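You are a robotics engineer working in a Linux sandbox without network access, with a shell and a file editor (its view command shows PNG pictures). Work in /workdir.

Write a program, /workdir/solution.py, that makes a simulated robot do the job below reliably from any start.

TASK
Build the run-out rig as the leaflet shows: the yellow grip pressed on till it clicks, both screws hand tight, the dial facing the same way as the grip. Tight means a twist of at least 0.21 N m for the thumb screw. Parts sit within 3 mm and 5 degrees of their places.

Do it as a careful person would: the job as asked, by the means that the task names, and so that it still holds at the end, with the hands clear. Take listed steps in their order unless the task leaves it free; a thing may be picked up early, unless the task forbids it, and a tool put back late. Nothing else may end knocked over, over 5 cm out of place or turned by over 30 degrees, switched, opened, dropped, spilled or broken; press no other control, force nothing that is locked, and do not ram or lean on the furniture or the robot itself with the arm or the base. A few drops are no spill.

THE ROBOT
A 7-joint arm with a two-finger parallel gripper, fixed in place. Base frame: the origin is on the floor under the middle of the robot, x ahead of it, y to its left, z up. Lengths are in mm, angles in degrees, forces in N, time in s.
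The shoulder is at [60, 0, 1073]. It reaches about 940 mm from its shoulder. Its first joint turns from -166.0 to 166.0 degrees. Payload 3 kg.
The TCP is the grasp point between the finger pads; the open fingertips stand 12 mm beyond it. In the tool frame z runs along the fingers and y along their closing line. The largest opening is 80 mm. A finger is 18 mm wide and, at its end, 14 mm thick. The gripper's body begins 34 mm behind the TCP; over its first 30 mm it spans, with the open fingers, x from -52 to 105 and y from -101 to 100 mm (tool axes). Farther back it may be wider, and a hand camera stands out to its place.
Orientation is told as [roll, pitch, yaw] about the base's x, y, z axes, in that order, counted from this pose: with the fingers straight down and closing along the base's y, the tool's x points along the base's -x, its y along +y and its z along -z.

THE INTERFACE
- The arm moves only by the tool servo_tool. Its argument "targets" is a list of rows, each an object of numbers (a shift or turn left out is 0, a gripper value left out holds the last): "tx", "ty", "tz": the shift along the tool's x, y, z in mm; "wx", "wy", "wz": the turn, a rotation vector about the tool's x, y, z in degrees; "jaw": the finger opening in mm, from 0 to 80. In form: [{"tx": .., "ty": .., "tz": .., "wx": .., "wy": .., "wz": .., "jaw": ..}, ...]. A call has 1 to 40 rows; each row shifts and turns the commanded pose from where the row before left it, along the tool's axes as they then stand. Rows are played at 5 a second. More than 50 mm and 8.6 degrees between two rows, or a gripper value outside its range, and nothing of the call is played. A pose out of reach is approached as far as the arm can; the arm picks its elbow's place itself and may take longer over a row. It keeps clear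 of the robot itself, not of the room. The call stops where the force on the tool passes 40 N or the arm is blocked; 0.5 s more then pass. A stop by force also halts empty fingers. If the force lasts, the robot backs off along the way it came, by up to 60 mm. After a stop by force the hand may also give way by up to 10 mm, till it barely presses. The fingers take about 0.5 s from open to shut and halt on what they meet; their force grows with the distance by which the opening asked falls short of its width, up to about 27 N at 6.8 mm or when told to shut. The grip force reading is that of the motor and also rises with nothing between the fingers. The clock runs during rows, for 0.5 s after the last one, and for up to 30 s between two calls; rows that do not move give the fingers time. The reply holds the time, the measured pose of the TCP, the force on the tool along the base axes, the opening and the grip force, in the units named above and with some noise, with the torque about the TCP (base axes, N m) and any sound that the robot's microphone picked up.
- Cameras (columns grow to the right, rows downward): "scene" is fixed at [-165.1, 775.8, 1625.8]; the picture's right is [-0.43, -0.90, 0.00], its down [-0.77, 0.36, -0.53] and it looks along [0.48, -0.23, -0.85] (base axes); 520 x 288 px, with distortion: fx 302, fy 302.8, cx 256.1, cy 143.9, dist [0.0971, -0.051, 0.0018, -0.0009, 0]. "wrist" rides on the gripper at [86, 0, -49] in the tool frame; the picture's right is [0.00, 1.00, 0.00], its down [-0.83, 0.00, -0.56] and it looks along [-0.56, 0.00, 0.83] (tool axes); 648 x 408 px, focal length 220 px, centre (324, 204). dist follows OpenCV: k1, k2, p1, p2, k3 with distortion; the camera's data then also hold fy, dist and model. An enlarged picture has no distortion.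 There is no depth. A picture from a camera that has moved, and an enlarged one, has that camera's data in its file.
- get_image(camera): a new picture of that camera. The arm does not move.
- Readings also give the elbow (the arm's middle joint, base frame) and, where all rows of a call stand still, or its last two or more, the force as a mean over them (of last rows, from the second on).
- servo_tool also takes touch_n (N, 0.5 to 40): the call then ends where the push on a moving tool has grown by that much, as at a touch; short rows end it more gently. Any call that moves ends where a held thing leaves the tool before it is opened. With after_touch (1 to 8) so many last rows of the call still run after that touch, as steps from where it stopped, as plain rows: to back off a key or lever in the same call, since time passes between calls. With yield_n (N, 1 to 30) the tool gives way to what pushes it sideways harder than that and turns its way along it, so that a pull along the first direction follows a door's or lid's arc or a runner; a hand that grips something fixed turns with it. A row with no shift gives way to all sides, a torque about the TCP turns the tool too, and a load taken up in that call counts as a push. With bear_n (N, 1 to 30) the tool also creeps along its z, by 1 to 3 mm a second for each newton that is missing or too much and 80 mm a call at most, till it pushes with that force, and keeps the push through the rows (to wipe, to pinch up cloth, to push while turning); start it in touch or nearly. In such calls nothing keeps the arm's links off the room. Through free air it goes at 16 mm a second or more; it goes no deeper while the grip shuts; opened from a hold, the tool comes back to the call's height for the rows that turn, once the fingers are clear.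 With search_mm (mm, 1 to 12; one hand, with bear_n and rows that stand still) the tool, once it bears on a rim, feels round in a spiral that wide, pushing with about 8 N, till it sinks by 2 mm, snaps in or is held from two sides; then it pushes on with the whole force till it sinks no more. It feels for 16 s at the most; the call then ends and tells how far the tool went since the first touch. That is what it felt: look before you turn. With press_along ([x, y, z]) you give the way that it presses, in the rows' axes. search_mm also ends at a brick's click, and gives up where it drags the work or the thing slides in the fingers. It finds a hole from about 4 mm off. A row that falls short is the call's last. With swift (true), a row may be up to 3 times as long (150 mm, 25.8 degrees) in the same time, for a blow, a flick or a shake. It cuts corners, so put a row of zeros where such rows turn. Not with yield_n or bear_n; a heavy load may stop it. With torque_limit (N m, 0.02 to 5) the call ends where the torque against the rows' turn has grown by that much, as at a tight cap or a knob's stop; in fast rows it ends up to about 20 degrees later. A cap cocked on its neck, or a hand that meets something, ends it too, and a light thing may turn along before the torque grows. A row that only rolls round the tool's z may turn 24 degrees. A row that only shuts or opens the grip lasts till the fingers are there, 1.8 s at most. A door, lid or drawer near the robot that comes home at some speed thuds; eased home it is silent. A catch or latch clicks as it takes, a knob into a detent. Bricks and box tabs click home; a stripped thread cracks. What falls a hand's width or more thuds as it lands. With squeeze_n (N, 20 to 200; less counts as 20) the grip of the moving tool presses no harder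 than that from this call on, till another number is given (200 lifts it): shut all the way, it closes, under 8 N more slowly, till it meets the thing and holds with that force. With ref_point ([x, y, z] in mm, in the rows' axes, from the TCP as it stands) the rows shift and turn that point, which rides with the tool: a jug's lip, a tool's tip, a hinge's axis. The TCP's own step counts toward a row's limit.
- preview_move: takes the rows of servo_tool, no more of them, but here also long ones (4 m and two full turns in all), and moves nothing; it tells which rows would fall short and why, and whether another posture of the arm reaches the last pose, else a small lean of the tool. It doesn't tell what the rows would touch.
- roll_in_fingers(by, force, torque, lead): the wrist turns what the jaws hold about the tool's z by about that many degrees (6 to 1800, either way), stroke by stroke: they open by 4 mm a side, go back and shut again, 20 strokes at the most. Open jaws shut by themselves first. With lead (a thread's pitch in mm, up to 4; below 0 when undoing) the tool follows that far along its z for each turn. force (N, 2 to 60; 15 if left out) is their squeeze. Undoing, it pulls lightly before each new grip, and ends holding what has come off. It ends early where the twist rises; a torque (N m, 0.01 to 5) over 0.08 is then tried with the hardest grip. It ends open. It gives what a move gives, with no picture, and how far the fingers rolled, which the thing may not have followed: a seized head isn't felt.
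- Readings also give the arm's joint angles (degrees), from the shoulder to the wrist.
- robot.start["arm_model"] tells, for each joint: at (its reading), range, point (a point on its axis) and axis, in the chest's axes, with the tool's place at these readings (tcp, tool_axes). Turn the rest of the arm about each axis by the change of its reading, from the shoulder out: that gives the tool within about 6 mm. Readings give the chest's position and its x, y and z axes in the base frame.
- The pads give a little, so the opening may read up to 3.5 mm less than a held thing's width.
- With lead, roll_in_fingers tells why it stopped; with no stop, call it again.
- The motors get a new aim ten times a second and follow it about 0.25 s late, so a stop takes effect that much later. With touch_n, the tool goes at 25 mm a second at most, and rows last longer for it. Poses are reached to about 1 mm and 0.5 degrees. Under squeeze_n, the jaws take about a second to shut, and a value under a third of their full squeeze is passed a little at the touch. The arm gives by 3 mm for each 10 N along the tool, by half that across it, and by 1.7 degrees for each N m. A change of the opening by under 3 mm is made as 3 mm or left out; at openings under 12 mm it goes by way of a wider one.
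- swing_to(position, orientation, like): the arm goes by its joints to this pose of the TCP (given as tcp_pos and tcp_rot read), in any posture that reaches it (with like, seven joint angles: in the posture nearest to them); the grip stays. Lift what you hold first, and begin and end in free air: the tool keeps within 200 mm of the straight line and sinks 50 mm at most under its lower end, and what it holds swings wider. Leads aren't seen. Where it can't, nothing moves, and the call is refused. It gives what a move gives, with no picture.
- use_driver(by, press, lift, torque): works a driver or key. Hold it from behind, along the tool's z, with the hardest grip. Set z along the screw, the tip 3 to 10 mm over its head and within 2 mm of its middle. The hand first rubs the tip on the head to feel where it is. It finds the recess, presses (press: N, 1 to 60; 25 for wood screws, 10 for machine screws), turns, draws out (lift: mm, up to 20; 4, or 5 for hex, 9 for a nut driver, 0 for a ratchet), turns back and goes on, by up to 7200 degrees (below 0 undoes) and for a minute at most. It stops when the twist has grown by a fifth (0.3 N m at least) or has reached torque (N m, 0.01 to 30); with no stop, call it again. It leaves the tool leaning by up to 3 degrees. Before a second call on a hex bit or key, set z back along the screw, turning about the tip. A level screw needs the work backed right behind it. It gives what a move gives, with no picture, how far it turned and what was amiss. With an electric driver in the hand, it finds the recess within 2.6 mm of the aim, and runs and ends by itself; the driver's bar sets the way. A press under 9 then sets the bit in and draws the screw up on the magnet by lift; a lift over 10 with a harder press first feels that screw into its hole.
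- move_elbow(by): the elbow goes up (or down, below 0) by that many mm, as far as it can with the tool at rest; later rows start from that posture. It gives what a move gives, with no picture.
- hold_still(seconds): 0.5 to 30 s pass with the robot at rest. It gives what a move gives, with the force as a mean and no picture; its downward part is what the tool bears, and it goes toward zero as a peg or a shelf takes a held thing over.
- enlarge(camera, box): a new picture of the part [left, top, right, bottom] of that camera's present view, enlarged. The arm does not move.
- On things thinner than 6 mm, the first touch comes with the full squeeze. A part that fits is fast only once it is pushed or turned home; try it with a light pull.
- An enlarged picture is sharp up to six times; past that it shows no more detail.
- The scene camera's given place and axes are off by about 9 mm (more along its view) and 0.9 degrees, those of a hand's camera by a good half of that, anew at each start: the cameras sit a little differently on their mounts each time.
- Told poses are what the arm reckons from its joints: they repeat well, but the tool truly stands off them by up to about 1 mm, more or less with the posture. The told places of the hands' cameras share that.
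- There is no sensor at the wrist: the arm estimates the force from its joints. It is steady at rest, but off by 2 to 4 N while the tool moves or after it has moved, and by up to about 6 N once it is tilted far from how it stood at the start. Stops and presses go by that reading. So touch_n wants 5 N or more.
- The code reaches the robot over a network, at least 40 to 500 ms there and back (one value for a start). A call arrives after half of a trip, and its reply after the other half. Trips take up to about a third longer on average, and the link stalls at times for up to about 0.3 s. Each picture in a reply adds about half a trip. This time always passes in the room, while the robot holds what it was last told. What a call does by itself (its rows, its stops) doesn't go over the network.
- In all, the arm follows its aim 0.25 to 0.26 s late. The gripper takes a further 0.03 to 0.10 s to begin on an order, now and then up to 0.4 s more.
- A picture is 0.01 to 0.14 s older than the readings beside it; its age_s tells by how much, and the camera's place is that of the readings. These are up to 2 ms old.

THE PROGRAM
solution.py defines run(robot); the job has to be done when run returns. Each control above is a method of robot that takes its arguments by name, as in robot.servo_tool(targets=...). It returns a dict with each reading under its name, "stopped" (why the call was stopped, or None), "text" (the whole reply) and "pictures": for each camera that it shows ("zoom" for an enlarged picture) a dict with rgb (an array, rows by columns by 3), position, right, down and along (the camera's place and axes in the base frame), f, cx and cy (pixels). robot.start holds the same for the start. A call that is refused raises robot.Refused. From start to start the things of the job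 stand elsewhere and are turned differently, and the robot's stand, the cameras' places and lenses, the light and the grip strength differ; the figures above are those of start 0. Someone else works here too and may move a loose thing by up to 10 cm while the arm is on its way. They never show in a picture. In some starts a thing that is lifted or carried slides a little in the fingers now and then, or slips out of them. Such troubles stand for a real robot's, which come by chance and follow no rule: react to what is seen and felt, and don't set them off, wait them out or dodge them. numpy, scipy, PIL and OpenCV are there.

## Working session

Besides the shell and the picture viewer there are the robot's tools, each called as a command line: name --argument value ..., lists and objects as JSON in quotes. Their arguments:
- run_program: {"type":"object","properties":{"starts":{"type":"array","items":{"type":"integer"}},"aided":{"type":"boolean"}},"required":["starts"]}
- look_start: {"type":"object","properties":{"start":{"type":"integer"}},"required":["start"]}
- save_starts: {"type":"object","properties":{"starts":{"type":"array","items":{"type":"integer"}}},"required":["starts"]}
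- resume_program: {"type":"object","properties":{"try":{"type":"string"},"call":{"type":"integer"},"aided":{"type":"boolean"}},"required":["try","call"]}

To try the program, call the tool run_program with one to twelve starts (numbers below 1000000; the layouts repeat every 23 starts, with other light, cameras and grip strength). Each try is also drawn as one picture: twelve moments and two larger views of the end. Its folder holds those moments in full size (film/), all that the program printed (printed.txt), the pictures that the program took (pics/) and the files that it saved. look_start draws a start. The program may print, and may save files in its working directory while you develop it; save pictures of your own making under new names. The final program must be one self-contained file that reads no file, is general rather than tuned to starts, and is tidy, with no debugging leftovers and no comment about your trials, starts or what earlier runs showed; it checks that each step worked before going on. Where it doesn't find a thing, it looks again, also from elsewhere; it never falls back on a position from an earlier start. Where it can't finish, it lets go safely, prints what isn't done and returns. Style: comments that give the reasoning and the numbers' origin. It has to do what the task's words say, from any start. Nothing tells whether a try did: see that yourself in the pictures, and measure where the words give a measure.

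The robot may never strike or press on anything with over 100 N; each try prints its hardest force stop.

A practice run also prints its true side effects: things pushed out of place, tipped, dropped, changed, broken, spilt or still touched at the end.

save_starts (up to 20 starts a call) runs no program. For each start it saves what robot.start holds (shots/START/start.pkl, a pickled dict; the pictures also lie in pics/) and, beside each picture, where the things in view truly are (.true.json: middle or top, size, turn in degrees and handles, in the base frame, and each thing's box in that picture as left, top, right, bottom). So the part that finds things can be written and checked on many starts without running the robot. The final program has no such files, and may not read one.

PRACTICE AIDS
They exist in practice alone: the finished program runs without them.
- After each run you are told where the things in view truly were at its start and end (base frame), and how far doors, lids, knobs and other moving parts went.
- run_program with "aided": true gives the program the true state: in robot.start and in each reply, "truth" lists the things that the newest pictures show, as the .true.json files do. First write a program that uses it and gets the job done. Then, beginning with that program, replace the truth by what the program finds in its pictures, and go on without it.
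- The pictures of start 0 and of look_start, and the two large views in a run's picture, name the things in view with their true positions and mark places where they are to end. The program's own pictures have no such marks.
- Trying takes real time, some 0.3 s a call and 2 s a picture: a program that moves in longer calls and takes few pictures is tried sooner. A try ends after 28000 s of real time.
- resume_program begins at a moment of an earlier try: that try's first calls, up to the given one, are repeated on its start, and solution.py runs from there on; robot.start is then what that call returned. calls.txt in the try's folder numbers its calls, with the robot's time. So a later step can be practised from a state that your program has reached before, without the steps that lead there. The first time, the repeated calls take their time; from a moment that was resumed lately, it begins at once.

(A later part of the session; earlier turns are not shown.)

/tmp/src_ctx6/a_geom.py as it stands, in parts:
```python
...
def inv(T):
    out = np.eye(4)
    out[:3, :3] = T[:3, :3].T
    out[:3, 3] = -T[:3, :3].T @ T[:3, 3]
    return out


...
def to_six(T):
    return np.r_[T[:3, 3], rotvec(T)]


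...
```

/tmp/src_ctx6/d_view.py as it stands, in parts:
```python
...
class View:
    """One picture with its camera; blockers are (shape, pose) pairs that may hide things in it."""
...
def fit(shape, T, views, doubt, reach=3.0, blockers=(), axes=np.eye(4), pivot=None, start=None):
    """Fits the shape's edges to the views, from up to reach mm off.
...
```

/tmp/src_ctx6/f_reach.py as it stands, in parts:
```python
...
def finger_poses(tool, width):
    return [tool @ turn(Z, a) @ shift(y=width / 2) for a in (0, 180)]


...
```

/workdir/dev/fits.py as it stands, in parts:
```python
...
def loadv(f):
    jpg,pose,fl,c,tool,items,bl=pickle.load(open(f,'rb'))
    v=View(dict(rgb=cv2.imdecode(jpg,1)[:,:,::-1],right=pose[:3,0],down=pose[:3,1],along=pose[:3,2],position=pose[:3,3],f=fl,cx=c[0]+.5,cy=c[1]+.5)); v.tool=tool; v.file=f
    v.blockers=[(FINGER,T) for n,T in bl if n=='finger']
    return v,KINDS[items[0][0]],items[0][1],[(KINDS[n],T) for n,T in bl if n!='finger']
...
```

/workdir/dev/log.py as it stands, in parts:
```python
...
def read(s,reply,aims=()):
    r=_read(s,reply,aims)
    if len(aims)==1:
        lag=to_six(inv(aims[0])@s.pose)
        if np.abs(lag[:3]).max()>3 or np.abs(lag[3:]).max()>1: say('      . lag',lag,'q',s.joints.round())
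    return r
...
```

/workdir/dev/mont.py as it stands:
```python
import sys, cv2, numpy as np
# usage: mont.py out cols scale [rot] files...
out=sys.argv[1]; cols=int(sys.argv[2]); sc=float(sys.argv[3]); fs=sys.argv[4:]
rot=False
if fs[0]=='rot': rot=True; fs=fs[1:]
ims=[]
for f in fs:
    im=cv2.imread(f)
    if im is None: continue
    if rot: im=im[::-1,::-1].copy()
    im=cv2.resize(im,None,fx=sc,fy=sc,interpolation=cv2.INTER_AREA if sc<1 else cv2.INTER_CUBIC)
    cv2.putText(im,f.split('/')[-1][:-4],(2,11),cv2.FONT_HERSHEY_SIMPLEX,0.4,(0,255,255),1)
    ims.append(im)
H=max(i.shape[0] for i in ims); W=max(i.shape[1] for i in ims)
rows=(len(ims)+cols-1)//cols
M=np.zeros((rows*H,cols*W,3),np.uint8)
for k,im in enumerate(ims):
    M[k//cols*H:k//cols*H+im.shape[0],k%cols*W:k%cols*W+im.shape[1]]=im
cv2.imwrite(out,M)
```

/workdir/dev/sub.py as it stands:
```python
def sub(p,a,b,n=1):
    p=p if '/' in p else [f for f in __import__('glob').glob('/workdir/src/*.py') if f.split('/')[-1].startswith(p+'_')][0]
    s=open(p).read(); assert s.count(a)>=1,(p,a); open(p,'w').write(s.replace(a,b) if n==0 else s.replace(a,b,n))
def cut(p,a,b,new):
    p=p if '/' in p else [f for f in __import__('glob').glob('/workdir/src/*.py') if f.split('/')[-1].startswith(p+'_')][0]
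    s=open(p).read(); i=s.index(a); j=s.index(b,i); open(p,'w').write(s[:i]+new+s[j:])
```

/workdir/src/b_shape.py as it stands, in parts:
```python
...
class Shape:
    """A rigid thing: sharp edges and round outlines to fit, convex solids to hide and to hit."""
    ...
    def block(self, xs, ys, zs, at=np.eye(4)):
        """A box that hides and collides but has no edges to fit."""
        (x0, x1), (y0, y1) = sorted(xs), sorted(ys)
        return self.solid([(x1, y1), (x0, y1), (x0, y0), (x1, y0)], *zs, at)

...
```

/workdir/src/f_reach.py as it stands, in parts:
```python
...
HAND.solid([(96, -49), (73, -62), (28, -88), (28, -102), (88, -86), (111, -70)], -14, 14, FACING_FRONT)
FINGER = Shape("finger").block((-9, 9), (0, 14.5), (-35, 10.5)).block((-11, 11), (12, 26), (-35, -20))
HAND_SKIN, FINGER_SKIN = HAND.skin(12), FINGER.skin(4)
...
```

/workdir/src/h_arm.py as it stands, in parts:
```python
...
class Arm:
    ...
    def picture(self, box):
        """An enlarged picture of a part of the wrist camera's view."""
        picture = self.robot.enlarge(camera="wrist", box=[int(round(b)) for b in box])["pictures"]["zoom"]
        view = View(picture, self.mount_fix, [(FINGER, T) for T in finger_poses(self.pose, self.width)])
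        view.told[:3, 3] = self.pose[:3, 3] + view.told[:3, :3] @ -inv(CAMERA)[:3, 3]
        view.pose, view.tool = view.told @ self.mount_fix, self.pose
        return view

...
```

```bash
cd /workdir; sed -n '140,192p' runs/027_start20/log.txt | cut -c1-420; python3 dev/mont.py /tmp/m.png 2 1 runs/027_start20/o119.jpg runs/027_start20/o151.jpg runs/027_start20/o205.jpg runs/027_start20/o208.jpg
```

```text
[108]       . servo 4 touch_n=10 t 259.5 p [371.2, 750.5, 852.6] F [1.0, -2.1, -0.8] w 30.1 
[109]       . servo 2 touch_n=10 t 260.9 p [371.2, 749.7, 839.9] F [1.4, -2.2, -2.1] w 30.1 
[110]       . servo 2 touch_n=10 t 262.2 p [372.1, 750.6, 829.9] F [0.6, -0.8, -1.8] w 30.1 
[110]   home_in miss [0.6 0.6 0.5] q [  56.   58.   19.   74.   93.    8. -120.] cpu 0.0
[111]       . servo 5 touch_n=8 t 264.0 p [371.4, 749.8, 807.0] F [1.6, -1.0, -1.2] w 30.1 
[112]       . servo 1 t 265.3 p [371.4, 749.8, 807.1] F [1.7, -0.8, -1.0] w 11.5 
[112]   grip w 11.5 of 12 gap 9.0 [ 0.4  0.1  0.   0.   0.  -0.3] cpu 0.0
[113]       . servo 8 t 267.8 p [372.3, 747.2, 826.2] F [1.3, 0.6, -4.2] w 11.5 
[114]   measure  white block pf 0.81 n 229 col 0.35 [-2.   1.  -0.8  1.1 -0.   0.4]
[115]       . servo 6 t 270.6 p [372.5, 747.0, 871.8] F [1.2, -0.6, -4.0] w 11.5 
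[116]       . servo 23 t 276.2 p [604.8, 446.4, 842.0] F [1.0, -0.3, -2.2] w 11.5 
[117]   measure held test bar pf 0.60 n 109 col 0.82 [-0.  -0.4  0.9  0.1 -0.1  0.1]
[119]   measure held test bar pf 0.69 n 91 col 0.78 [ 0.   0.1  0.2  0.1 -0.  -0. ]
[120]   measure  base pf 0.79 n 292 col 0.82 [-0.6  0.1 -0.3  0.  -0.   0.1]
[120] SETBACK the test bar has shifted too far in the fingers
[121]       . servo 6 t 281.4 p [604.5, 445.5, 902.5] F [-0.5, -0.8, -1.1] w 11.5 
[122]       . servo 9 t 284.4 p [445.0, 334.5, 816.8] F [1.1, 0.2, 0.1] w 11.5 
[123]   measure held test bar pf 0.69 n 91 col 0.81 [-0.4 -0.  -0.  -0.5 -0.6  0.3]
[124]       . servo 7 touch_n=8 t 287.4 p [445.5, 335.4, 784.4] F [-1.2, -1.0, -1.9] w 11.5 
[125]       . servo 6 touch_n=6 t 289.4 p [444.7, 335.2, 775.9] F [0.5, -0.1, -0.7] w 11.5 
[126]       . servo 1 t 290.7 p [444.7, 335.1, 776.0] F [0.5, -0.1, 0.4] w 29.4 
[127]       . servo 6 t 292.8 p [445.0, 335.5, 845.5] F [1.3, -1.4, -0.2] w 29.4 
[128]       . servo 1 t 294.4 p [445.0, 335.6, 845.3] F [1.3, -1.6, -0.2] w 80.0 
[129]       . servo 13 t 298.0 p [472.3, 477.0, 903.4] F [0.7, -0.5, -1.6] w 80.0 
[130]   measure  base pf 0.81 n 427 col 0.84 [-0.3  0.  -0.  -0.  -0.   0. ]
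[131]   measure  end stop pf 0.84 n 144 col 0.88 [-0.   0.   0.3 -0.3 -0.1 -0.4]
[132]       . servo 15 t 303.3 p [164.6, 436.6, 1100.8] F [-1.0, -1.7, -0.2] w 80.0 
[134]       . servo 11 t 307.0 p [411.5, 279.8, 1100.6] F [0.3, -0.7, -2.0] w 80.0 
[136]       . servo 11 t 310.8 p [509.1, 3.3, 1102.4] F [0.6, -3.6, -2.8] w 80.0 
[137]       . swing 0 t 312.9 p [509.1, 4.6, 1099.6] F [0.8, -0.3, -0.1] w 80.0 
[139]       . servo 10 t 316.4 p [747.3, -41.9, 1110.0] F [0.3, -1.7, 0.7] w 80.0 
[141]       . servo 10 t 320.0 p [716.5, 207.8, 1110.0] F [-0.5, -1.1, -2.7] w 80.0 
[143]       . servo 10 t 323.7 p [598.8, 428.7, 1110.4] F [0.0, 1.2, -0.5] w 80.0 
[145]       . servo 10 t 327.2 p [409.4, 593.1, 1110.0] F [0.1, 0.1, -0.7] w 80.0 
[147]       . servo 10 t 330.9 p [173.6, 678.5, 1109.6] F [1.1, 0.1, -2.9] w 80.0 
[148]   place test bar ([454.0, 328.0, 748.0], [0.7, -0.7, -0.0], '1.16 0.56')
[148] ===== fitting the test bar
[148]   next_carry test bar test bar cost 0.2 final True w 12 rel 30.0 tilts 0 0 goal [562.2 491.9 786.2] cpu 0.4
[149]       . servo 1 t 340.8 p [173.9, 678.5, 1109.5] F [1.1, 0.2, -3.0] w 80.0 
[150]       . servo 23 t 346.4 p [448.2, 334.6, 822.2] F [-2.1, -0.8, -0.4] w 80.0 
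[151]   confirm test bar merit 1.18 pf 0.63 n 253 [-0.7  0.8 -0. ] [ 0.7 -0.7 -0. ]
[152]       . servo 1 t 349.6 p [448.2, 334.8, 822.3] F [-2.1, -0.9, -0.5] w 30.4 
[153]       . servo 4 touch_n=10 t 351.4 p [447.7, 335.9, 796.8] F [0.3, -0.2, -0.1] w 30.4 
[154]       . servo 2 touch_n=10 t 352.8 p [446.8, 335.9, 783.3] F [-0.3, 0.4, -0.9] w 30.4 
[155]       . servo 2 touch_n=10 t 354.1 p [447.1, 336.0, 773.7] F [0.7, -1.1, -1.4] w 30.4 
[155]   home_in miss [ 0.6 -0.3  0.1] q [ 34.  28.   6. 133.  -9.  20. -86.] cpu 0.0
[156]       . servo 5 touch_n=8 t 355.9 p [446.2, 336.3, 752.3] F [-1.5, -2.8, 2.9] w 30.4 
[157]       . servo 1 t 357.0 p [445.8, 336.2, 752.7] F [0.7, -0.8, 0.5] w 15.8 stopped in row 1: the force on the tool passed its limit at 40 N (the readings are from after the stop); the commanded pose is now the measured one
[158]       . servo 1 t 358.2 p [446.0, 336.3, 752.4] F [0.6, -0.4, 0.3] w 29.8 
[158] SETBACK the test bar is not between the fingers
[159]       . servo 6 t 360.3 p [446.0, 335.9, 812.5] F [1.6, -1.9, -1.0] w 29.8 
[160]       . servo 1 t 361.9 p [446.2, 336.0, 812.5] F [1.6, -1.9, -0.9] w 79.7 
[161]       . servo 20 t 366.8 p [164.4, 437.0, 1099.2] F [-0.3, 0.5, -0.9] w 79.7 
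```

View /tmp/m.png

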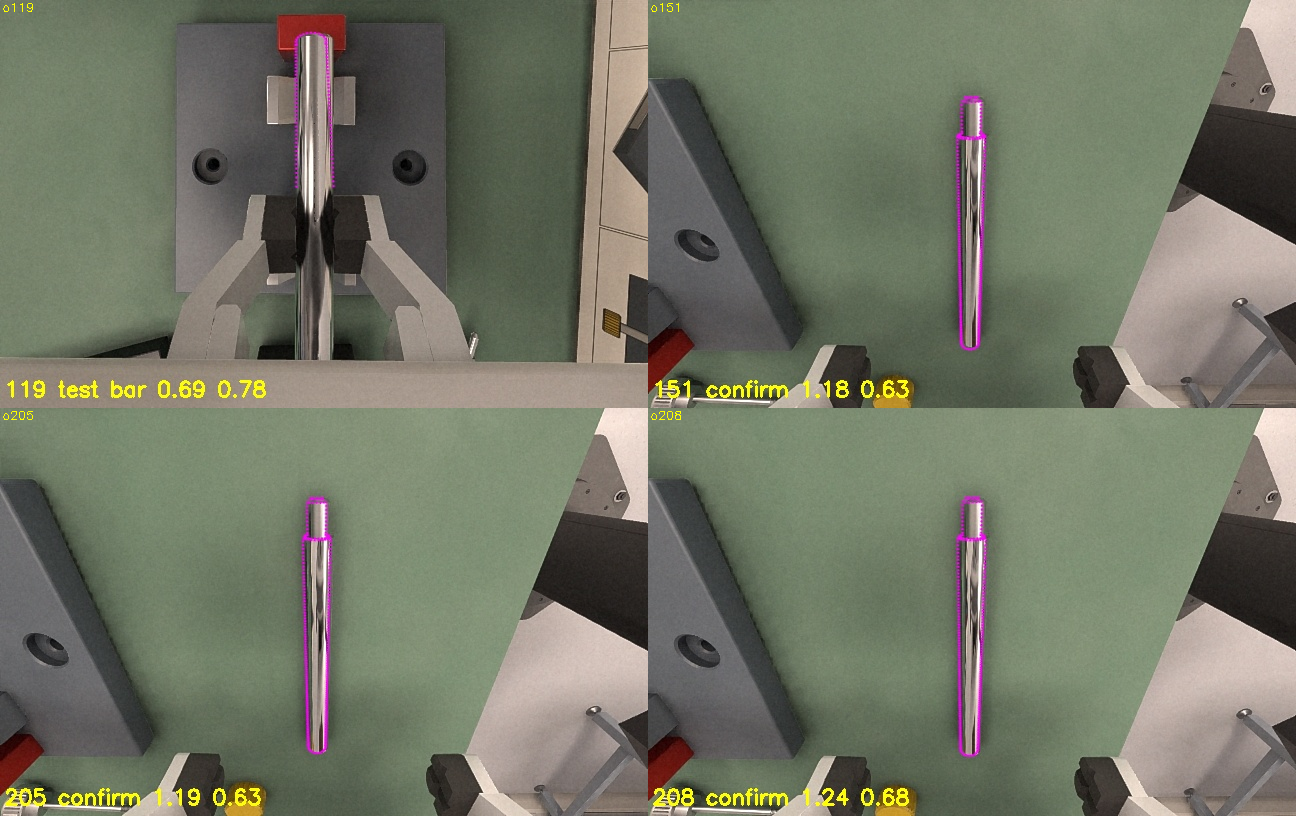

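```bash
cd /workdir; for f in runs/02[2-7]*/log.txt; do awk -v f=$f '/next_carry/{nc=$0} /touch_n=10/{prev=$0} /touch_n=8/{l=$0; p=prev; getline; if (match(l,/p \[[^]]*\]/)) {s=substr(l,RSTART+3,RLENGTH-4); split(s,a,", "); if (a[3]<757) {match(l,/F \[[^]]*\]/); F=substr(l,RSTART,RLENGTH); match(p,/F \[[^]]*\]/); F0=substr(p,RSTART,RLENGTH); match($0,/F \[[^]]*\] w [0-9.]*/); F1=substr($0,RSTART,RLENGTH); match(nc,/tilts [0-9]* [0-9]*/); t=substr(nc,RSTART,RLENGTH); split(nc,b," "); print a[3], substr(f,6,11), b[3],b[4],t,F0,F,F1}}}' $f; done | sort -n | head -50; python3 dev/mont.py /tmp/m.png 2 1 runs/027_start20/o117.jpg runs/027_start20/o119.jpg runs/027_start20/o123.jpg runs/027_start20/o217.jpg
```

```text
752.3 027_start20 test bar tilts 0 0 F [0.7, -1.1, -1.4] F [-1.5, -2.8, 2.9] F [0.7, -0.8, 0.5] w 15.8
752.4 024_start35 test bar tilts 0 0 F [-0.8, -0.2, 0.7] F [-2.5, -1.1, 1.2] F [-1.5, -1.7, 0.8] w 11.5
752.5 027_start21 bridge bridge tilts 0 0 F [-1.7, 0.3, 0.8] F [-2.6, -0.5, 2.7] F [-1.2, 0.6, 2.8] w 25.4
752.6 027_start19 test bar tilts 0 0 F [0.3, 1.7, 0.2] F [-0.5, 1.4, 1.3] F [1.0, 1.4, 3.0] w 11.4
752.6 027_start20 test bar tilts 0 0 F [1.5, -1.3, -0.7] F [-1.8, -0.9, 0.3] F [-2.2, -0.6, -0.3] w 11.2
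752.7 025_start38 bridge bridge tilts 0 0 F [0.8, -1.1, 2.6] F [0.8, -0.1, 2.1] F [1.0, 0.2, 1.7] w 25.8
752.7 026_start12 test bar tilts 0 0 F [0.5, -1.4, 1.3] F [-2.0, -1.8, 1.7] F [-2.6, -1.6, 2.3] w 11.2
753.1 024_start35 bridge bridge tilts 0 0 F [-0.4, 0.1, -1.5] F [-0.5, -0.6, 0.7] F [-0.2, 0.7, 2.5] w 25.7
753.1 027_start18 bridge bridge tilts 0 0 F [-0.5, 0.2, -0.5] F [-1.0, 0.1, 1.7] F [-0.9, 0.9, 2.7] w 25.8
753.4 024_start31 bridge bridge tilts 0 0 F [0.0, 0.0, -0.3] F [-0.6, 0.0, 1.6] F [-1.0, -0.7, 1.5] w 25.6
753.5 024_start46 bush bush tilts 0 0 F [0.1, 0.4, -1.4] F [0.1, -0.8, -0.3] F [-0.8, -0.6, -0.8] w 11.8
753.6 027_start19 bridge bridge tilts 0 0 F [1.1, 0.3, 0.0] F [0.4, -0.1, -0.5] F [0.9, 0.8, 0.2] w 25.6
753.7 024_start46 bridge bridge tilts 0 0 F [0.9, -0.7, -0.6] F [0.0, -1.3, -0.8] F [0.4, -1.1, -0.9] w 25.6
753.7 024_start46 test bar tilts 0 0 F [0.0, -0.3, -0.7] F [0.4, -2.2, 2.7] F [0.7, -0.7, 2.7] w 11.6
753.8 024_start35 rear vee tilts 9 9 F [-1.0, -1.2, 1.8] F [-2.1, -0.9, -0.6] F [-2.1, -1.0, -0.5] w 29.1
753.8 024_start46 test bar tilts 1 0 F [0.0, 0.3, 0.0] F [0.0, -2.8, 3.0] 
753.9 024_start13 grip grip tilts 0 0 F [0.0, -0.4, 0.9] F [0.0, 0.2, 1.1] F [-0.1, 0.2, 1.0] w 29.5
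753.9 024_start31 dial dial tilts 9 9 F [-0.8, -0.4, 1.1] F [0.5, -0.2, 1.3] F [0.4, -0.4, 0.6] w 55.0
753.9 024_start35 first screw tilts 1 1 F [-3.8, -2.7, -0.3] F [-0.8, -1.5, 1.5] F [-0.9, -1.4, 1.6] w 27.0
753.9 026_start15 bridge bridge tilts 0 0 F [-0.6, -0.3, 1.1] F [0.6, 1.1, 0.1] F [0.2, 0.9, 0.1] w 25.6
754.3 025_start33 bridge bridge tilts 9 9 F [-1.4, 0.2, 2.4] F [0.1, -0.9, 0.9] F [-0.2, -0.9, 0.8] w 25.8
754.3 027_start20 bridge bridge tilts 9 9 F [-0.5, -0.6, -2.1] F [0.7, -0.1, -0.1] F [0.9, 0.3, -0.3] w 25.7
754.4 024_start13 bridge bridge tilts 18 18 F [-0.5, 0.1, 1.4] F [-0.9, -0.3, 0.3] F [-1.0, -0.8, 0.3] w 25.9
754.4 026_start16 front vee tilts 0 0 F [-0.4, -0.5, 1.0] F [1.3, 1.2, 1.6] F [1.1, -0.1, 1.2] w 21.8
754.5 022_start9/ bridge bridge tilts 0 0 F [-0.6, -0.1, -0.5] F [-0.1, 1.4, -0.7] F [0.2, 1.7, -0.6] w 25.7
754.5 025_start39 front vee tilts 0 0 F [-1.5, 0.6, 1.8] F [-1.1, 0.9, 2.4] F [-2.1, 0.7, 0.8] w 21.8
754.5 026_start15 bridge bridge tilts 0 0 F [-0.8, 0.7, -0.8] F [0.2, 0.5, -0.1] F [0.0, 1.7, -0.6] w 25.6
755.0 025_start38 first screw tilts 37 45 F [-0.4, -2.5, 2.5] F [0.4, -2.0, 2.0] F [0.1, -2.0, 1.9] w 27.0
755.1 024_start31 first screw tilts 37 45 F [-0.4, -1.9, 1.5] F [0.8, -1.5, 4.2] F [0.7, -2.1, 5.5] w 27.1
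755.1 024_start35 first screw tilts 8 8 F [-0.8, 1.4, 1.5] F [-3.6, -0.2, 1.0] F [-3.3, -0.3, 1.1] w 27.0
755.1 026_start14 grip grip tilts 45 45 F [0.8, 2.3, 4.6] F [0.4, 2.5, 4.6] F [0.3, 2.4, 4.8] w 29.0
755.2 022_start9/ bridge bridge tilts 0 0 F [1.2, 0.5, 0.6] F [1.0, 0.6, 0.6] F [0.5, 0.5, 0.6] w 25.7
755.2 024_start35 second screw tilts 37 45 F [-1.1, -1.8, -0.9] F [-2.2, -0.7, 1.1] F [-1.6, 0.0, 1.3] w 27.0
755.2 025_start39 grip grip tilts 0 0 F [0.7, -0.3, 0.8] F [-0.5, -1.9, 2.2] F [-0.6, -1.7, 1.9] w 28.9
755.3 025_start39 grip grip tilts 0 0 F [0.0, -0.2, 0.4] F [0.0, 0.9, 2.1] F [0.0, 0.8, 2.1] w 29.0
755.3 025_start39 grip grip tilts 0 0 F [0.7, 0.8, 1.9] F [-1.0, -0.4, 1.9] F [-1.4, -0.2, 1.2] w 28.8
755.4 024_start35 first screw tilts 37 45 F [-0.8, -0.5, 0.2] F [0.3, -1.6, 3.8] F [0.8, -0.9, 1.2] w 27.0
755.4 025_start38 grip grip tilts 45 45 F [1.3, 0.5, 1.7] F [0.4, 0.8, 1.1] F [0.3, 0.8, 1.1] w 29.1
755.5 027_start20 second screw tilts 37 45 F [2.7, -1.6, -2.3] F [1.8, -1.8, -0.5] F [0.7, -2.5, 1.7] w 27.0
755.6 024_start35 rear vee tilts 9 9 F [-0.9, 2.7, 1.2] F [-2.1, -0.8, 0.7] F [-2.1, 0.1, -0.2] w 40.0
755.6 025_start33 grip grip tilts 36 54 F [-0.5, 0.1, 2.6] F [-0.1, -0.2, 1.6] F [-0.4, -0.2, 1.7] w 29.5
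755.6 026_start15 grip grip tilts 45 45 F [0.4, 1.4, 1.0] F [1.1, -0.2, -0.1] F [1.2, 0.2, 0.3] w 29.2
755.6 027_start18 first screw tilts 46 36 F [-1.3, 0.1, -0.2] F [-0.3, 1.0, 1.2] F [-1.1, -0.4, 2.5] w 27.0
755.6 027_start21 first screw tilts 37 45 F [-0.4, 0.0, 0.7] F [-0.3, 0.2, 0.9] F [-0.6, 0.2, 0.9] w 27.0
755.7 022_start9/ first pillar tilts 27 63 F [1.8, -1.1, 1.2] F [1.6, -0.5, 1.6] F [1.6, -0.5, 1.5] w 17.1
755.7 027_start19 second screw tilts 46 36 F [0.2, -0.3, -1.5] F [0.7, 0.9, -0.1] F [0.5, 0.8, 0.3] w 27.2
755.8 024_start13 first screw tilts 28 54 F [0.9, 0.7, 1.3] F [0.7, 1.8, 1.5] F [0.6, 1.9, 1.4] w 27.4
755.8 025_start39 grip grip tilts 45 45 F [0.0, 2.2, -0.1] F [0.3, -0.4, 1.9] F [1.5, 1.3, 3.1] w 28.8
755.8 027_start18 grip grip tilts 36 54 F [-0.8, 0.0, -0.2] F [-1.0, 1.2, -0.2] F [-0.9, 1.3, 0.2] w 28.9
755.9 024_start13 second screw tilts 37 45 F [-0.7, 0.8, 0.4] F [-0.1, 0.8, 0.8] F [0.2, 0.6, 0.9] w 27.4
```

View /tmp/m.png

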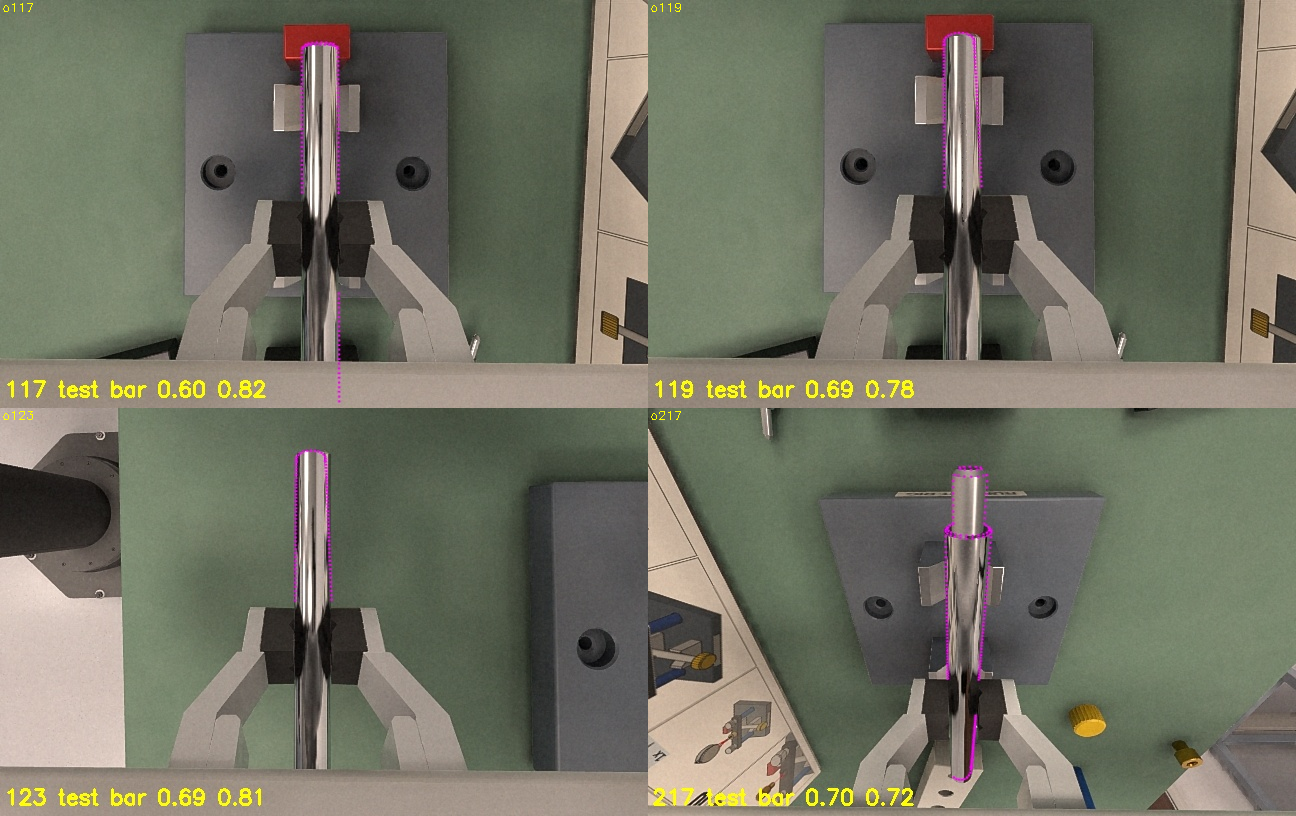

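```bash
cd /workdir; cat src/d_view.py; sed -n 95,157p src/b_shape.py
```

```text
# ---------------------------------------------------------------- pictures and model fitting

# Ranges of the three tones (brightness, green, red against blue), counted from the table's.
COLOURS = {"table": ((-0.9, 0.5), (-0.07, 0.07), (-0.07, 0.07)),
           "slate": ((-0.8, 0.5), (-0.32, -0.14), (-0.2, -0.025)),
           "black": ((-2.0, -0.05), (-0.32, -0.14), (-0.025, 0.1)),
           "white": ((0.25, 2.0), (-0.32, -0.12), (0.03, 0.22)),
           "steel": ((-1.0, 2.0), (-0.32, -0.07), (-0.03, 0.14)),
           "red": ((-2.0, 1.0), (-1.5, -0.5), (0.5, 2.0)),
           "blue": ((-2.0, 1.0), (-0.6, 0.1), (-2.0, -0.35)),
           "yellow": ((-0.5, 1.0), (0.28, 1.0), (0.8, 2.2)),
           "brass": ((-1.6, 0.4), (-0.1, 0.36), (0.35, 1.35))}


class View:
    """One picture with its camera; blockers are (shape, pose) pairs that may hide things in it."""

    def __init__(self, picture, mount_fix=np.eye(4), blockers=()):
        self.rgb = np.asarray(picture["rgb"], np.uint8)
        axes = np.stack([picture["right"], picture["down"], picture["along"]], 1)
        self.told = frame(*Rotation.from_matrix(axes).as_matrix().T, picture["position"])
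        self.pose = self.told @ mount_fix
        self.f = float(picture["f"])
        self.centre = np.array([picture["cx"], picture["cy"]], float) - 0.5
        self.size = np.array(self.rgb.shape[1::-1])
        self.blockers = list(blockers)
        # Logarithms make contrast independent of the light; the two colour channels keep the
        # edges of steel that mirrors the table's brightness.
        r, g, b = cv2.split(np.log(cv2.GaussianBlur(self.rgb.astype(np.float32), (0, 0), 0.9) + 16))
        self.tones = cv2.merge([(r + g + b) / 3, 1.5 * (g - (r + b) / 2), r - b])
        self.maps = {}

    @property
    def eye(self):
        return self.pose[:3, 3]

    def project(self, points):
        p = carry(inv(self.pose), points)
        return self.centre + self.f * p[..., :2] / np.maximum(p[..., 2:], 1.0)

    def on_level(self, pixels, z):
        """Where the rays through these pixels meet the level plane at height z."""
        p = (np.asarray(pixels, float) - self.centre) / self.f
        ray = np.concatenate([p, np.ones_like(p[..., :1])], -1) @ self.pose[:3, :3].T
        return self.eye + ray * (z - self.eye[2]) / np.minimum(ray[..., 2:], -1e-3)

    def inside(self, pixels, margin=2):
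        return ((pixels >= margin) & (pixels < self.size - 1 - margin)).all(-1)

    def unhidden(self, points, blockers=()):
        seen = self.inside(self.project(points))
        for shape, T in [*self.blockers, *blockers]:
            back = inv(T)
            seen &= ~shape.hides(carry(back, points), carry(back, self.eye), 0.8)
        return seen

    def edges(self, shape, T, blockers=()):
        """The shape's visible edge points at pose T, their pixels and their normals in the picture."""
        points, tangents = shape.edges_from(carry(inv(T), self.eye))
        points, tangents = carry(T, points), tangents @ T[:3, :3].T
        pixels = self.project(points)
        along = self.project(points + 0.1 * tangents) - pixels
        scale = self.f / np.linalg.norm(points - self.eye, axis=1)
        keep = self.unhidden(points, blockers) & (np.linalg.norm(along, axis=1) > 0.025 * scale)
        return points[keep], pixels[keep], unit(along[keep]) @ [[0, 1], [-1, 0]]

    def sample(self, image, pixels, *layer):
        u, v = np.moveaxis(np.clip(pixels + 0.5, 0, self.size - 1).astype(int), -1, 0)
        return image[(*layer, v, u)]

    def coloured(self, colour, table, blur=1):
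        """The share of pixels round each one that have a colour, judged against the table's tones."""
        if (colour, blur) not in self.maps:
            low, high = np.transpose(COLOURS[colour]) + table
            self.maps[colour, blur] = cv2.blur(cv2.inRange(self.tones, low, high), (blur, blur))
        return self.maps[colour, blur]

    def directed(self, spread):
        """For eight directions, how clearly an edge of that normal passes within spread pixels."""
        if spread not in self.maps:
            du, dv = (cv2.Sobel(self.tones, cv2.CV_32F, i, 1 - i, scale=1 / 8) for i in (1, 0))
            uu, uv, vv = (cv2.transform(a, np.ones((1, 3))) for a in (du * du, du * dv, dv * dv))
            slope = np.sqrt(uu + vv) + 1e-6
            clear = np.clip((slope - 0.01) / 0.03, 0, 1)
            disc = cv2.getStructuringElement(cv2.MORPH_ELLIPSE, (2 * spread + 1,) * 2)
            layers = [((uu - vv) * np.cos(a) + 2 * uv * np.sin(a)) / slope ** 2 for a in np.arange(8) * np.pi / 4]
            self.maps[spread] = np.stack([cv2.dilate((255 * clear * np.clip(a, 0, 1) ** 2).astype(np.uint8), disc)
                                          for a in layers])
        return self.maps[spread]

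    def steps(self, pixels, normals, reach):
        """Offset along each normal of the likeliest edge within reach pixels, and the contrast across and along it."""
        k = np.arange(-int(reach) - 3, int(reach) + 4)
        lines = [(pixels + side * normals @ [[0, 1], [-1, 0]])[:, None] + k[:, None] * normals[:, None]
                 for side in (-1.5, 0, 1.5)]
        lines = [cv2.remap(self.tones, at.astype(np.float32), None, cv2.INTER_LINEAR, borderMode=cv2.BORDER_REPLICATE)
                 for at in lines]
        profile, drift = sum(lines) / 3, (lines[2] - lines[0]) / 3
        drift = np.linalg.norm(drift[:, 1:-3] + drift[:, 2:-2] + drift[:, 3:-1], axis=2) / 3
        slope = np.linalg.norm(profile[:, 2:] - profile[:, :-2], axis=2) / 2
        left, here, right, k = slope[:, :-2], slope[:, 1:-1], slope[:, 2:], k[2:-2]
        merit = np.where((here >= left) & (here > right), here / (here + 0.03), 0)
        best = (merit * np.exp(-(k / reach) ** 2)).argmax(1)
        i = np.arange(len(best)), best
        bend = np.minimum(left[i] - 2 * here[i] + right[i], -1e-6)
        return k[best] + np.clip((left[i] - right[i]) / (2 * bend), -1, 1), here[i] * (merit[i] > 0), drift[i]


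# Right fits have a proof of 0.45 (bare steel) to 0.85, wrong ones seldom more than 0.35.
SURE, FAIR = 0.47, 0.36


class Fit:
    """A fitted pose. Of the model's visible edges, support is the share that lies on some edge in
    the pictures, and proof the share that lies on one which also runs the same way."""

    def __init__(self, pose, hits, count, information):
        self.pose, self.count, self.information = pose, count, information
        self.support, self.proof = hits / (count + 20)
        self.evidence = hits[1] - 0.4 * count       # grows with each edge that shows, falls with each that doesn't


def fit(shape, T, views, doubt, reach=3.0, blockers=(), axes=np.eye(4), pivot=None, start=None):
    """Fits the shape's edges to the views, from up to reach mm off.

    doubt holds the standard deviations of T: three shifts along and three turns about the
    given axes, at the pivot (the shape's middle if none is given).
    """
    pivot = carry(T, shape.middle) if pivot is None else pivot
    local = frame(*axes[:3, :3].T, pivot)
    d = np.zeros(6) if start is None else to_six(inv(local) @ start @ inv(T) @ local)
    prior = np.diag(1 / np.square(np.asarray(doubt, float)))
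    now, information, hits, count = T, prior, np.zeros(2), 0
    for span in np.geomspace(reach, min(reach, 0.4), 8):
        moved = local @ from_six(d)
        now = moved @ inv(local) @ T
        rows, gaps, weights, widths, hits, count = [], [], [], [], np.zeros(2), 0
        for view in views:
            points, pixels, normals = view.edges(shape, now, blockers)
            if len(points) < 6:
                continue
            p = carry(inv(view.pose), points)
            scale = view.f / p[:, 2]                        # pixels per mm
            window = max(2.5, span * np.median(scale))
            offset, contrast, drift = view.steps(pixels, normals, window)
            push = np.c_[normals, -(normals * p[:, :2]).sum(1) / p[:, 2]]
            push = push @ view.pose[:3, :3].T @ local[:3, :3]
            lever = (points - moved[:3, 3]) @ local[:3, :3]
            rows.append(np.c_[push, np.radians(np.cross(lever, push))])
            gaps.append(offset / scale)
            # Neighbouring samples share their errors (bevels, highlights), so each one counts
            # as good to only 0.6 mm and a pixel.
            clear = np.clip((contrast - 0.006) / 0.012, 0, 1)
            weights.append(clear / (0.36 + 1 / scale ** 2))
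            widths.append(window / scale)
            aligned = np.clip((contrast - 2 * drift - 0.004) / 0.01, 0, 1)
            hits += np.array([clear, aligned]) @ (np.abs(offset) < np.maximum(1.5, 0.5 * scale))
            count += len(points)
        if not rows:
            break
        J, gap, weight, width = (np.concatenate(a) for a in (rows, gaps, weights, widths))
        step = np.zeros(6)
        for _ in range(4):
            w = weight / (1 + ((gap - J @ step) / (0.4 * width)) ** 2) ** 2
            information = J.T @ (J * w[:, None]) + prior
            step = np.linalg.solve(information, J.T @ (w * gap) - prior @ d)
        d = d + step
        now = local @ from_six(d) @ inv(local) @ T
    return Fit(now, hits, count, information)


def solve_mount(views, fits, shape):
    """The wrist camera's mounting error and the shape's pose, from its fits in single views.

    The thing stands flat on the table, and the mount is off by about 5 mm and 0.5 degrees.
    """
    slack = np.diag(np.square([0.25] * 3 + [0.03] * 3))     # what the arm's own reckoning adds
    roots = [np.linalg.cholesky(np.linalg.inv(np.linalg.inv(f.information) + slack)).T for f in fits]
    first = fits[0].pose

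    def unpack(x):
        at = first[:3, 3] + [x[6], x[7], 0]
        return from_six(x[:6]), shift(at[0], at[1], TABLE + x[8]) @ turn(Z, heading(first[:3, 0]) + x[9])

    def misfit(x):
        fix, T = unpack(x)
        out = [x[:3] / 5.0, x[3:6] / 0.6, [x[8] / 0.7]]
        for view, found, root in zip(views, fits, roots):
            seen = view.pose @ inv(view.told @ fix) @ T
            local = shift(*carry(found.pose, shape.middle))
            out.append(root @ to_six(inv(local) @ seen @ inv(found.pose) @ local))
        return np.concatenate(out)

    best = least_squares(misfit, np.zeros(10), loss="soft_l1", f_scale=2.0, diff_step=None)
    return (*unpack(best.x), np.abs(best.fun[7:]).reshape(-1, 6).max(1))

    @cached_property
    def radius(self):
        return np.linalg.norm(self.corners - self.middle, axis=1).max()

    @cached_property
    def core(self):
        """The middle of the bulkiest solid."""
        return max((s[2] for s in self.solids), key=lambda c: np.ptp(c, axis=0).prod()).mean(0)

    def skin(self, gap):
        """Points on the solids' surfaces, about gap mm apart."""
        out = []
        for _, _, corners in self.solids:
            low, high = np.split(corners, 2)
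            counts = np.ceil(np.linalg.norm(np.roll(low, -1, 0) - low, axis=1) / gap).astype(int)
            rim = np.vstack([np.linspace(a, b, n, endpoint=False) for a, b, n in zip(low, np.roll(low, -1, 0), counts)])
            rise, middle = high[0] - low[0], low.mean(0)
            out += [rim + s * rise for s in np.linspace(0, 1, int(np.ceil(np.linalg.norm(rise) / gap)) + 1)]
            for s in np.arange(0, 1, gap / np.linalg.norm(rim - middle, axis=1).min()):
                out += [middle + s * (rim - middle) + end for end in (0, rise)]
        points = np.vstack(out)
        return points[np.unique(np.round(points / (0.5 * gap)), axis=0, return_index=True)[1]]

    def hides(self, points, eye, grow):
        """Which points are out of sight from eye (both in this shape's frame)."""
        hidden = np.zeros(len(points), bool)
        ray = unit(points - eye)
        if not (np.linalg.norm(np.cross(ray, self.middle - eye), axis=1) < self.radius + 1).any():
            return hidden
        for normals, offsets, _ in self.solids:
            depth = offsets + grow - points @ normals.T
            rate = (eye - points) @ normals.T
            rate[np.abs(rate) < 1e-9] = 1e-9
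            t = depth / rate
            enter = np.where(rate < 0, t, 0).max(1)
            leave = np.where(rate > 0, t, 1).min(1)
            hidden |= enter < leave
        return hidden

    def edges_from(self, eye):
        """Points and tangents of the edges and outlines seen from eye (in this shape's frame)."""
        # A rounded edge shows at its crest, unless it forms the outline: then at its side.
        rounding = np.linalg.norm(self.bulges, axis=1, keepdims=True)
        side = unit(np.cross(self.tangents, eye - self.points))
        lean = (side * unit(self.bulges)).sum(1, keepdims=True)
        shown = np.where(np.abs(lean) > 0.7, rounding * side * np.sign(lean), self.bulges)
        plain = np.abs((self.faces * unit(eye - self.points)).sum(1)) >= 0.2 * self.faces.any(1)
        points, tangents = [(self.points + shown)[plain]], [self.tangents[plain]]
        for a, b, radius in self.rods:
            axis = unit(b - a)
            out = (eye - a) - axis * ((eye - a) @ axis)
            k = radius / max(np.linalg.norm(out), 1e-6)
            if k < 0.9:
                n = max(2, int(np.linalg.norm(b - a) / 1.5))
                along = a + (np.arange(n)[:, None] + 1) / (n + 1) * (b - a)
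                for sign in (1, -1):
                    touch = k * unit(out) + sign * np.sqrt(1 - k * k) * np.cross(axis, unit(out))
                    points.append(along + radius * touch)
                    tangents.append(np.tile(axis, (n, 1)))
        points, tangents = np.vstack(points), np.vstack(tangents)
        seen = ~self.hides(points, eye, -0.25 - 0.3 * rounding.max(initial=0))
        return points[seen], tangents[seen]
```

```bash
cd /workdir; for f in runs/02[4-7]*/log.txt; do grep -E "measure held|SETBACK" $f | awk -v f=$f '{n=substr($1,2)+0; if ($2=="measure" && n==pn+2 && pm) {print substr(f,6,11), prev; print "            ", $0} pn=n; pm=($2=="measure"); prev=$0}' | sed 's/  */ /g' | cut -c1-130; done; cat dev/fits.py | head -40
```

```text
025_start33 [114] measure held test bar pf 0.59 n 179 col 0.89 [-1.2 -0.2 -2.5 0.2 -1.5 0.5]
 [116] measure held test bar pf 0.56 n 166 col 0.84 [-0.2 -0.5 -0.8 0.3 -0.3 0.9]
025_start33 [173] measure held grip pf 0.31 n 94 col 0.32 [-0.2 0.1 4.7 -0. 0.4 0.1]
 [175] measure held grip pf 0.79 n 111 col 0.51 [-1.2 0.1 0.6 -0. -0.9 0. ]
025_start33 [302] measure held pillar pf 0.60 n 106 col 0.89 [ 0.1 0.1 -0.8 0. 0.9 -0. ]
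 [304] measure held pillar pf 0.56 n 105 col 0.89 [-3.5 0.1 2.6 0.1 11. -0.1]
025_start38 [156] measure held test bar pf 0.56 n 184 col 0.84 [-1.4 -0.2 0.8 0. 0.2 -0.1]
 [158] measure held test bar pf 0.55 n 179 col 0.84 [ 0.7 -0.2 0.1 0. 0.9 -0.1]
025_start38 [219] measure held grip pf 0.62 n 155 col 0.71 [ 0.7 -0.1 -0.3 0. 2.1 0. ]
 [221] measure held grip pf 0.61 n 155 col 0.71 [ 0.7 -0. -0.3 0. 2.1 0.1]
025_start39 [175] measure held test bar pf 0.56 n 207 col 0.71 [-0.5 -0.9 3.5 0.3 -2.2 -0.3]
 [177] measure held test bar pf 0.45 n 77 col 0.84 [ 8.3 0.4 -8.1 -0.4 1.1 -0. ]
025_start39 [204] measure held grip pf 0.53 n 110 col 0.00 [-0.2 -0.2 0.6 0. 3.4 0. ]
 [206] measure held grip pf 0.67 n 95 col 0.00 [ 1.6 -0.3 0.2 0.1 -8.1 -0. ]
025_start39 [500] measure held grip pf 0.59 n 164 col 0.59 [-0.6 -0.4 -0.9 -0. 3.8 -0.1]
 [502] measure held grip pf 0.66 n 164 col 0.59 [ 8.4 -0.5 -4. -0.1 -29.4 -0.2]
025_start39 [526] measure held grip pf 0.60 n 163 col 0.51 [ 0.5 -0.4 -0.3 -0. 0.6 -0.1]
 [528] measure held grip pf 0.66 n 157 col 0.53 [-5.9 -0.3 2. 0. -2.5 0.1]
025_start39 [596] measure held grip pf 0.62 n 142 col 0.56 [ 0.3 -0. -0.2 -0. 0.6 0. ]
 [598] measure held grip pf 0.67 n 147 col 0.49 [ 0.1 -0.1 -0.6 -0. -0.9 -0.1]
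025_start39 [757] measure held grip pf 0.60 n 173 col 0.59 [-0.1 -0. 0. -0. -0. -0. ]
 [759] measure held grip pf 0.62 n 173 col 0.59 [-0.1 -0. 0. -0. 0.1 -0.1]
025_start39 [1752] measure held grip pf 0.61 n 112 col 0.73 [ 0.4 -0.4 -2.6 -0.1 0.6 -0.1]
 [1754] measure held grip pf 0.71 n 105 col 0.75 [ 6.3 -0.5 -3.6 -0.1 -39.9 -0.1]
026_start12 [162] measure held test bar pf 0.43 n 78 col 0.80 [-0.1 -0.4 -0.2 -0. -0.4 -0.3]
 [164] measure held test bar pf 0.34 n 97 col 0.89 [ 0.2 -0. 0. 0.1 0.1 0.1]
026_start14 [100] measure held end stop pf 0.62 n 66 col 0.84 [ 0.3 -0. -0.3 -0.1 0.7 0. ]
 [102] measure held end stop pf 0.72 n 125 col 0.87 [-0. 0. -0.1 -0.1 0.5 0.1]
026_start14 [205] measure held test bar pf 0.46 n 163 col 0.89 [ 0.2 0.5 1.7 0.1 -1.6 0.6]
 [207] measure held test bar pf 0.16 n 64 col 0.88 [ 0.1 -0.1 0.1 0.2 0.4 0.2]
026_start15 [155] measure held test bar pf 0.58 n 165 col 0.87 [-0.9 -0.3 0.9 -0.1 -1.4 -0.4]
 [157] measure held test bar pf 0.59 n 163 col 0.87 [ 0.6 -0. -0.9 -0.1 0.6 -0.2]
026_start15 [519] measure held bridge pf 0.22 n 224 col 0.67 [-0.5 -0.3 -1. -0.1 1.3 0.3]
 [521] measure held bridge pf 0.72 n 222 col 0.82 [ 0.1 -0. -0. 0.2 -0. 0. ]
027_start18 [117] measure held test bar pf 0.47 n 159 col 0.84 [-1.5 -0.1 1.2 -0. -2.2 -0.3]
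 [119] measure held test bar pf 0.36 n 64 col 0.78 [ 0.1 0.1 0. -0.2 0.2 -0.1]
027_start18 [313] measure held thumb screw pf 0.59 n 227 col 0.80 [-0.7 -0. -0.7 -0.2 -0.6 1.1]
 [315] measure held thumb screw pf 0.15 n 82 col 0.84 [ 0. -0. 0.2 -0. 0.1 -0. ]
027_start19 [179] measure held grip pf 0.59 n 101 col 0.36 [-0. -0.2 0.1 0.1 0.5 0. ]
 [181] measure held grip pf 0.55 n 111 col 0.47 [ 0.4 0. -0.1 0. 0.3 -0. ]
027_start20 [117] measure held test bar pf 0.60 n 109 col 0.82 [-0. -0.4 0.9 0.1 -0.1 0.1]
 [119] measure held test bar pf 0.69 n 91 col 0.78 [ 0. 0.1 0.2 0.1 -0. -0. ]
# dataset of saved close-ups: loadv(file) -> view, kind, pose, blockers
exec(open('/workdir/dev/tools.py').read())
KINDS={k.name:k for k in (BASE,LEAFLET,WHITE_BLOCK,BLACK_BLOCK,VEE,STOP,BAR,GRIP,PILLAR,BRIDGE,SCREW,BUSH,DIAL,FINGER)}
def loadv(f):
    jpg,pose,fl,c,tool,items,bl=pickle.load(open(f,'rb'))
    v=View(dict(rgb=cv2.imdecode(jpg,1)[:,:,::-1],right=pose[:3,0],down=pose[:3,1],along=pose[:3,2],position=pose[:3,3],f=fl,cx=c[0]+.5,cy=c[1]+.5)); v.tool=tool; v.file=f
    v.blockers=[(FINGER,T) for n,T in bl if n=='finger']
    return v,KINDS[items[0][0]],items[0][1],[(KINDS[n],T) for n,T in bl if n!='finger']
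def tags(run):
    out={}
    for l in open(f'/workdir/runs/{run}/log.txt'):
        w=l.split()
        if len(w)>2 and w[1] in('measure','confirm'): out[int(w[0][1:-1])]='held' if w[2]=='held' else w[1]
    return out
```

```bash
cd /workdir; cp -r src /tmp/src_ctx7; cat > /tmp/e.py <<'E'
exec(open('dev/sub.py').read())
sub('f','''FINGER = Shape("finger")''','''PALM = Shape("palm").block((-30, 30), (-102, 102), (-60, -32))
FINGER = Shape("finger")''')
sub('h','''        view = View(picture, self.mount_fix, [(FINGER, T) for T in finger_poses(self.pose, self.width)])
''','''        view = View(picture, self.mount_fix, [(PALM, self.pose), *((FINGER, T) for T in finger_poses(self.pose, self.width))])
''')
E
python3 /tmp/e.py; sed -i "s/BUSH,DIAL,FINGER)}/BUSH,DIAL,FINGER,PALM)}/; s/v.blockers=\[(FINGER,T) for n,T in bl if n=='finger'\]/v.blockers=[(FINGER,T) for n,T in bl if n=='finger']+([(PALM,tool)] if tool is not None else [])/; s/if n!='finger'\]/if n not in ('finger','palm')]/" dev/fits.py
cat > /tmp/t.py <<'E'
exec(open('/workdir/dev/fits.py').read())
for run,ns in (('025_start33',(114,173,302)),('025_start38',(156,219)),('025_start39',(175,204,500,526,596,757,1752)),('026_start12',(162,)),('026_start14',(100,205)),('026_start15',(155,519)),('027_start18',(117,313)),('027_start19',(179,)),('027_start20',(117,))):
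    for n in ns:
        o=[]
        for k in (n,n+2):
            v,kind,T,bl=loadv(f'runs/{run}/v{k:03d}.pkl')
            f=fit(kind,T,[v],[1.5,.4,1.5,.7,2.5,.7],3,bl,axes=v.tool,pivot=v.tool[:3,3]); o.append(f)
        L=v.tool
        print(run,n,kind.name,*[f'pf {f.proof:.2f} n {f.count} ev {f.evidence:.0f} |' for f in o],to_six(inv(L)@o[1].pose@inv(o[0].pose)@L).round(1))
E
OMP_NUM_THREADS=1 python3 /tmp/t.py
```

```text
025_start33 114 test bar pf 0.56 n 179 ev 39 | pf 0.57 n 165 ev 39 | [14.7  0.3  2.   0.2 -7.1  0.1]
025_start33 173 grip pf 0.40 n 99 ev 8 | pf 0.76 n 112 ev 56 | [-9.   0.1 12.8 -0.1 52.4 -0.1]
025_start33 302 pillar pf 0.54 n 89 ev 23 | pf 0.52 n 96 ev 22 | [-2.2  0.   1.4 -0.1  4.8  0. ]
025_start38 156 test bar pf 0.54 n 185 ev 37 | pf 0.55 n 176 ev 38 | [ 0.4  0.   0.9  0.   0.9 -0. ]
025_start38 219 grip pf 0.68 n 144 ev 53 | pf 0.64 n 143 ev 48 | [ 0.1  0.  -0.   0.   0.1  0. ]
025_start39 175 test bar pf 0.56 n 211 ev 45 | pf 0.40 n 78 ev 8 | [-7.9  1.7 19.7 -0.3 64.1  0.4]
025_start39 204 grip pf 0.55 n 113 ev 28 | pf 0.73 n 94 ev 45 | [ -0.3  -0.4   0.8   0.1 -14.7  -0.1]
025_start39 500 grip pf 0.66 n 164 ev 56 | pf 0.70 n 162 ev 62 | [ 0.8 -0.3 -0.6 -0.1 -3.  -0.1]
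025_start39 526 grip pf 0.67 n 163 ev 58 | pf 0.68 n 154 ev 57 | [-5.7  0.1  2.1  0.1 -2.3  0.4]
025_start39 596 grip pf 0.66 n 139 ev 49 | pf 0.73 n 147 ev 63 | [ 5.  -0.2 -2.  -0.   2.1 -0.3]
025_start39 757 grip pf 0.67 n 170 ev 60 | pf 0.67 n 169 ev 58 | [-0.   0.  -0.   0.  -0.2 -0. ]
025_start39 1752 grip pf 0.68 n 101 ev 42 | pf 0.71 n 101 ev 46 | [-0.5  0.   0.2  0.1  0.5 -0.1]
026_start12 162 test bar pf 0.58 n 79 ev 26 | pf 0.27 n 71 ev -4 | [-30.3   0.6  16.4   0.   18.4   0.3]
026_start14 100 end stop pf 0.64 n 66 ev 28 | pf 0.52 n 64 ev 18 | [-5.2  0.2  3.8 -0.1 37.4 -0. ]
026_start14 205 test bar pf 0.42 n 163 ev 11 | pf 0.20 n 61 ev -8 | [-28.8   0.2  14.7  -0.8  33.2  -1.7]
026_start15 155 test bar pf 0.58 n 169 ev 41 | pf 0.58 n 163 ev 42 | [ 0.9  0.7  3.2 -0.3  2.7 -0.4]
026_start15 519 bridge pf 0.27 n 194 ev -21 | pf 0.72 n 221 ev 85 | [ 1.1 -0.3  7.1  0.8 14.1 -1. ]
027_start18 117 test bar pf 0.57 n 165 ev 40 | pf 0.39 n 64 ev 7 | [-15.7   1.1  12.9  -0.5  59.5  -0.6]
027_start18 313 thumb screw pf 0.63 n 228 ev 66 | pf 0.15 n 81 ev -17 | [-15.1   0.1   5.5  -0.2  37.7  -1.4]
027_start19 179 grip pf 0.61 n 101 ev 34 | pf 0.57 n 111 ev 30 | [-13.8   0.4   2.    0.2 -29.9  -0.3]
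027_start20 117 test bar pf 0.61 n 89 ev 31 | pf 0.69 n 91 ev 40 | [ 10.4   0.2   6.    0.6 -24.1  -0.7]
```

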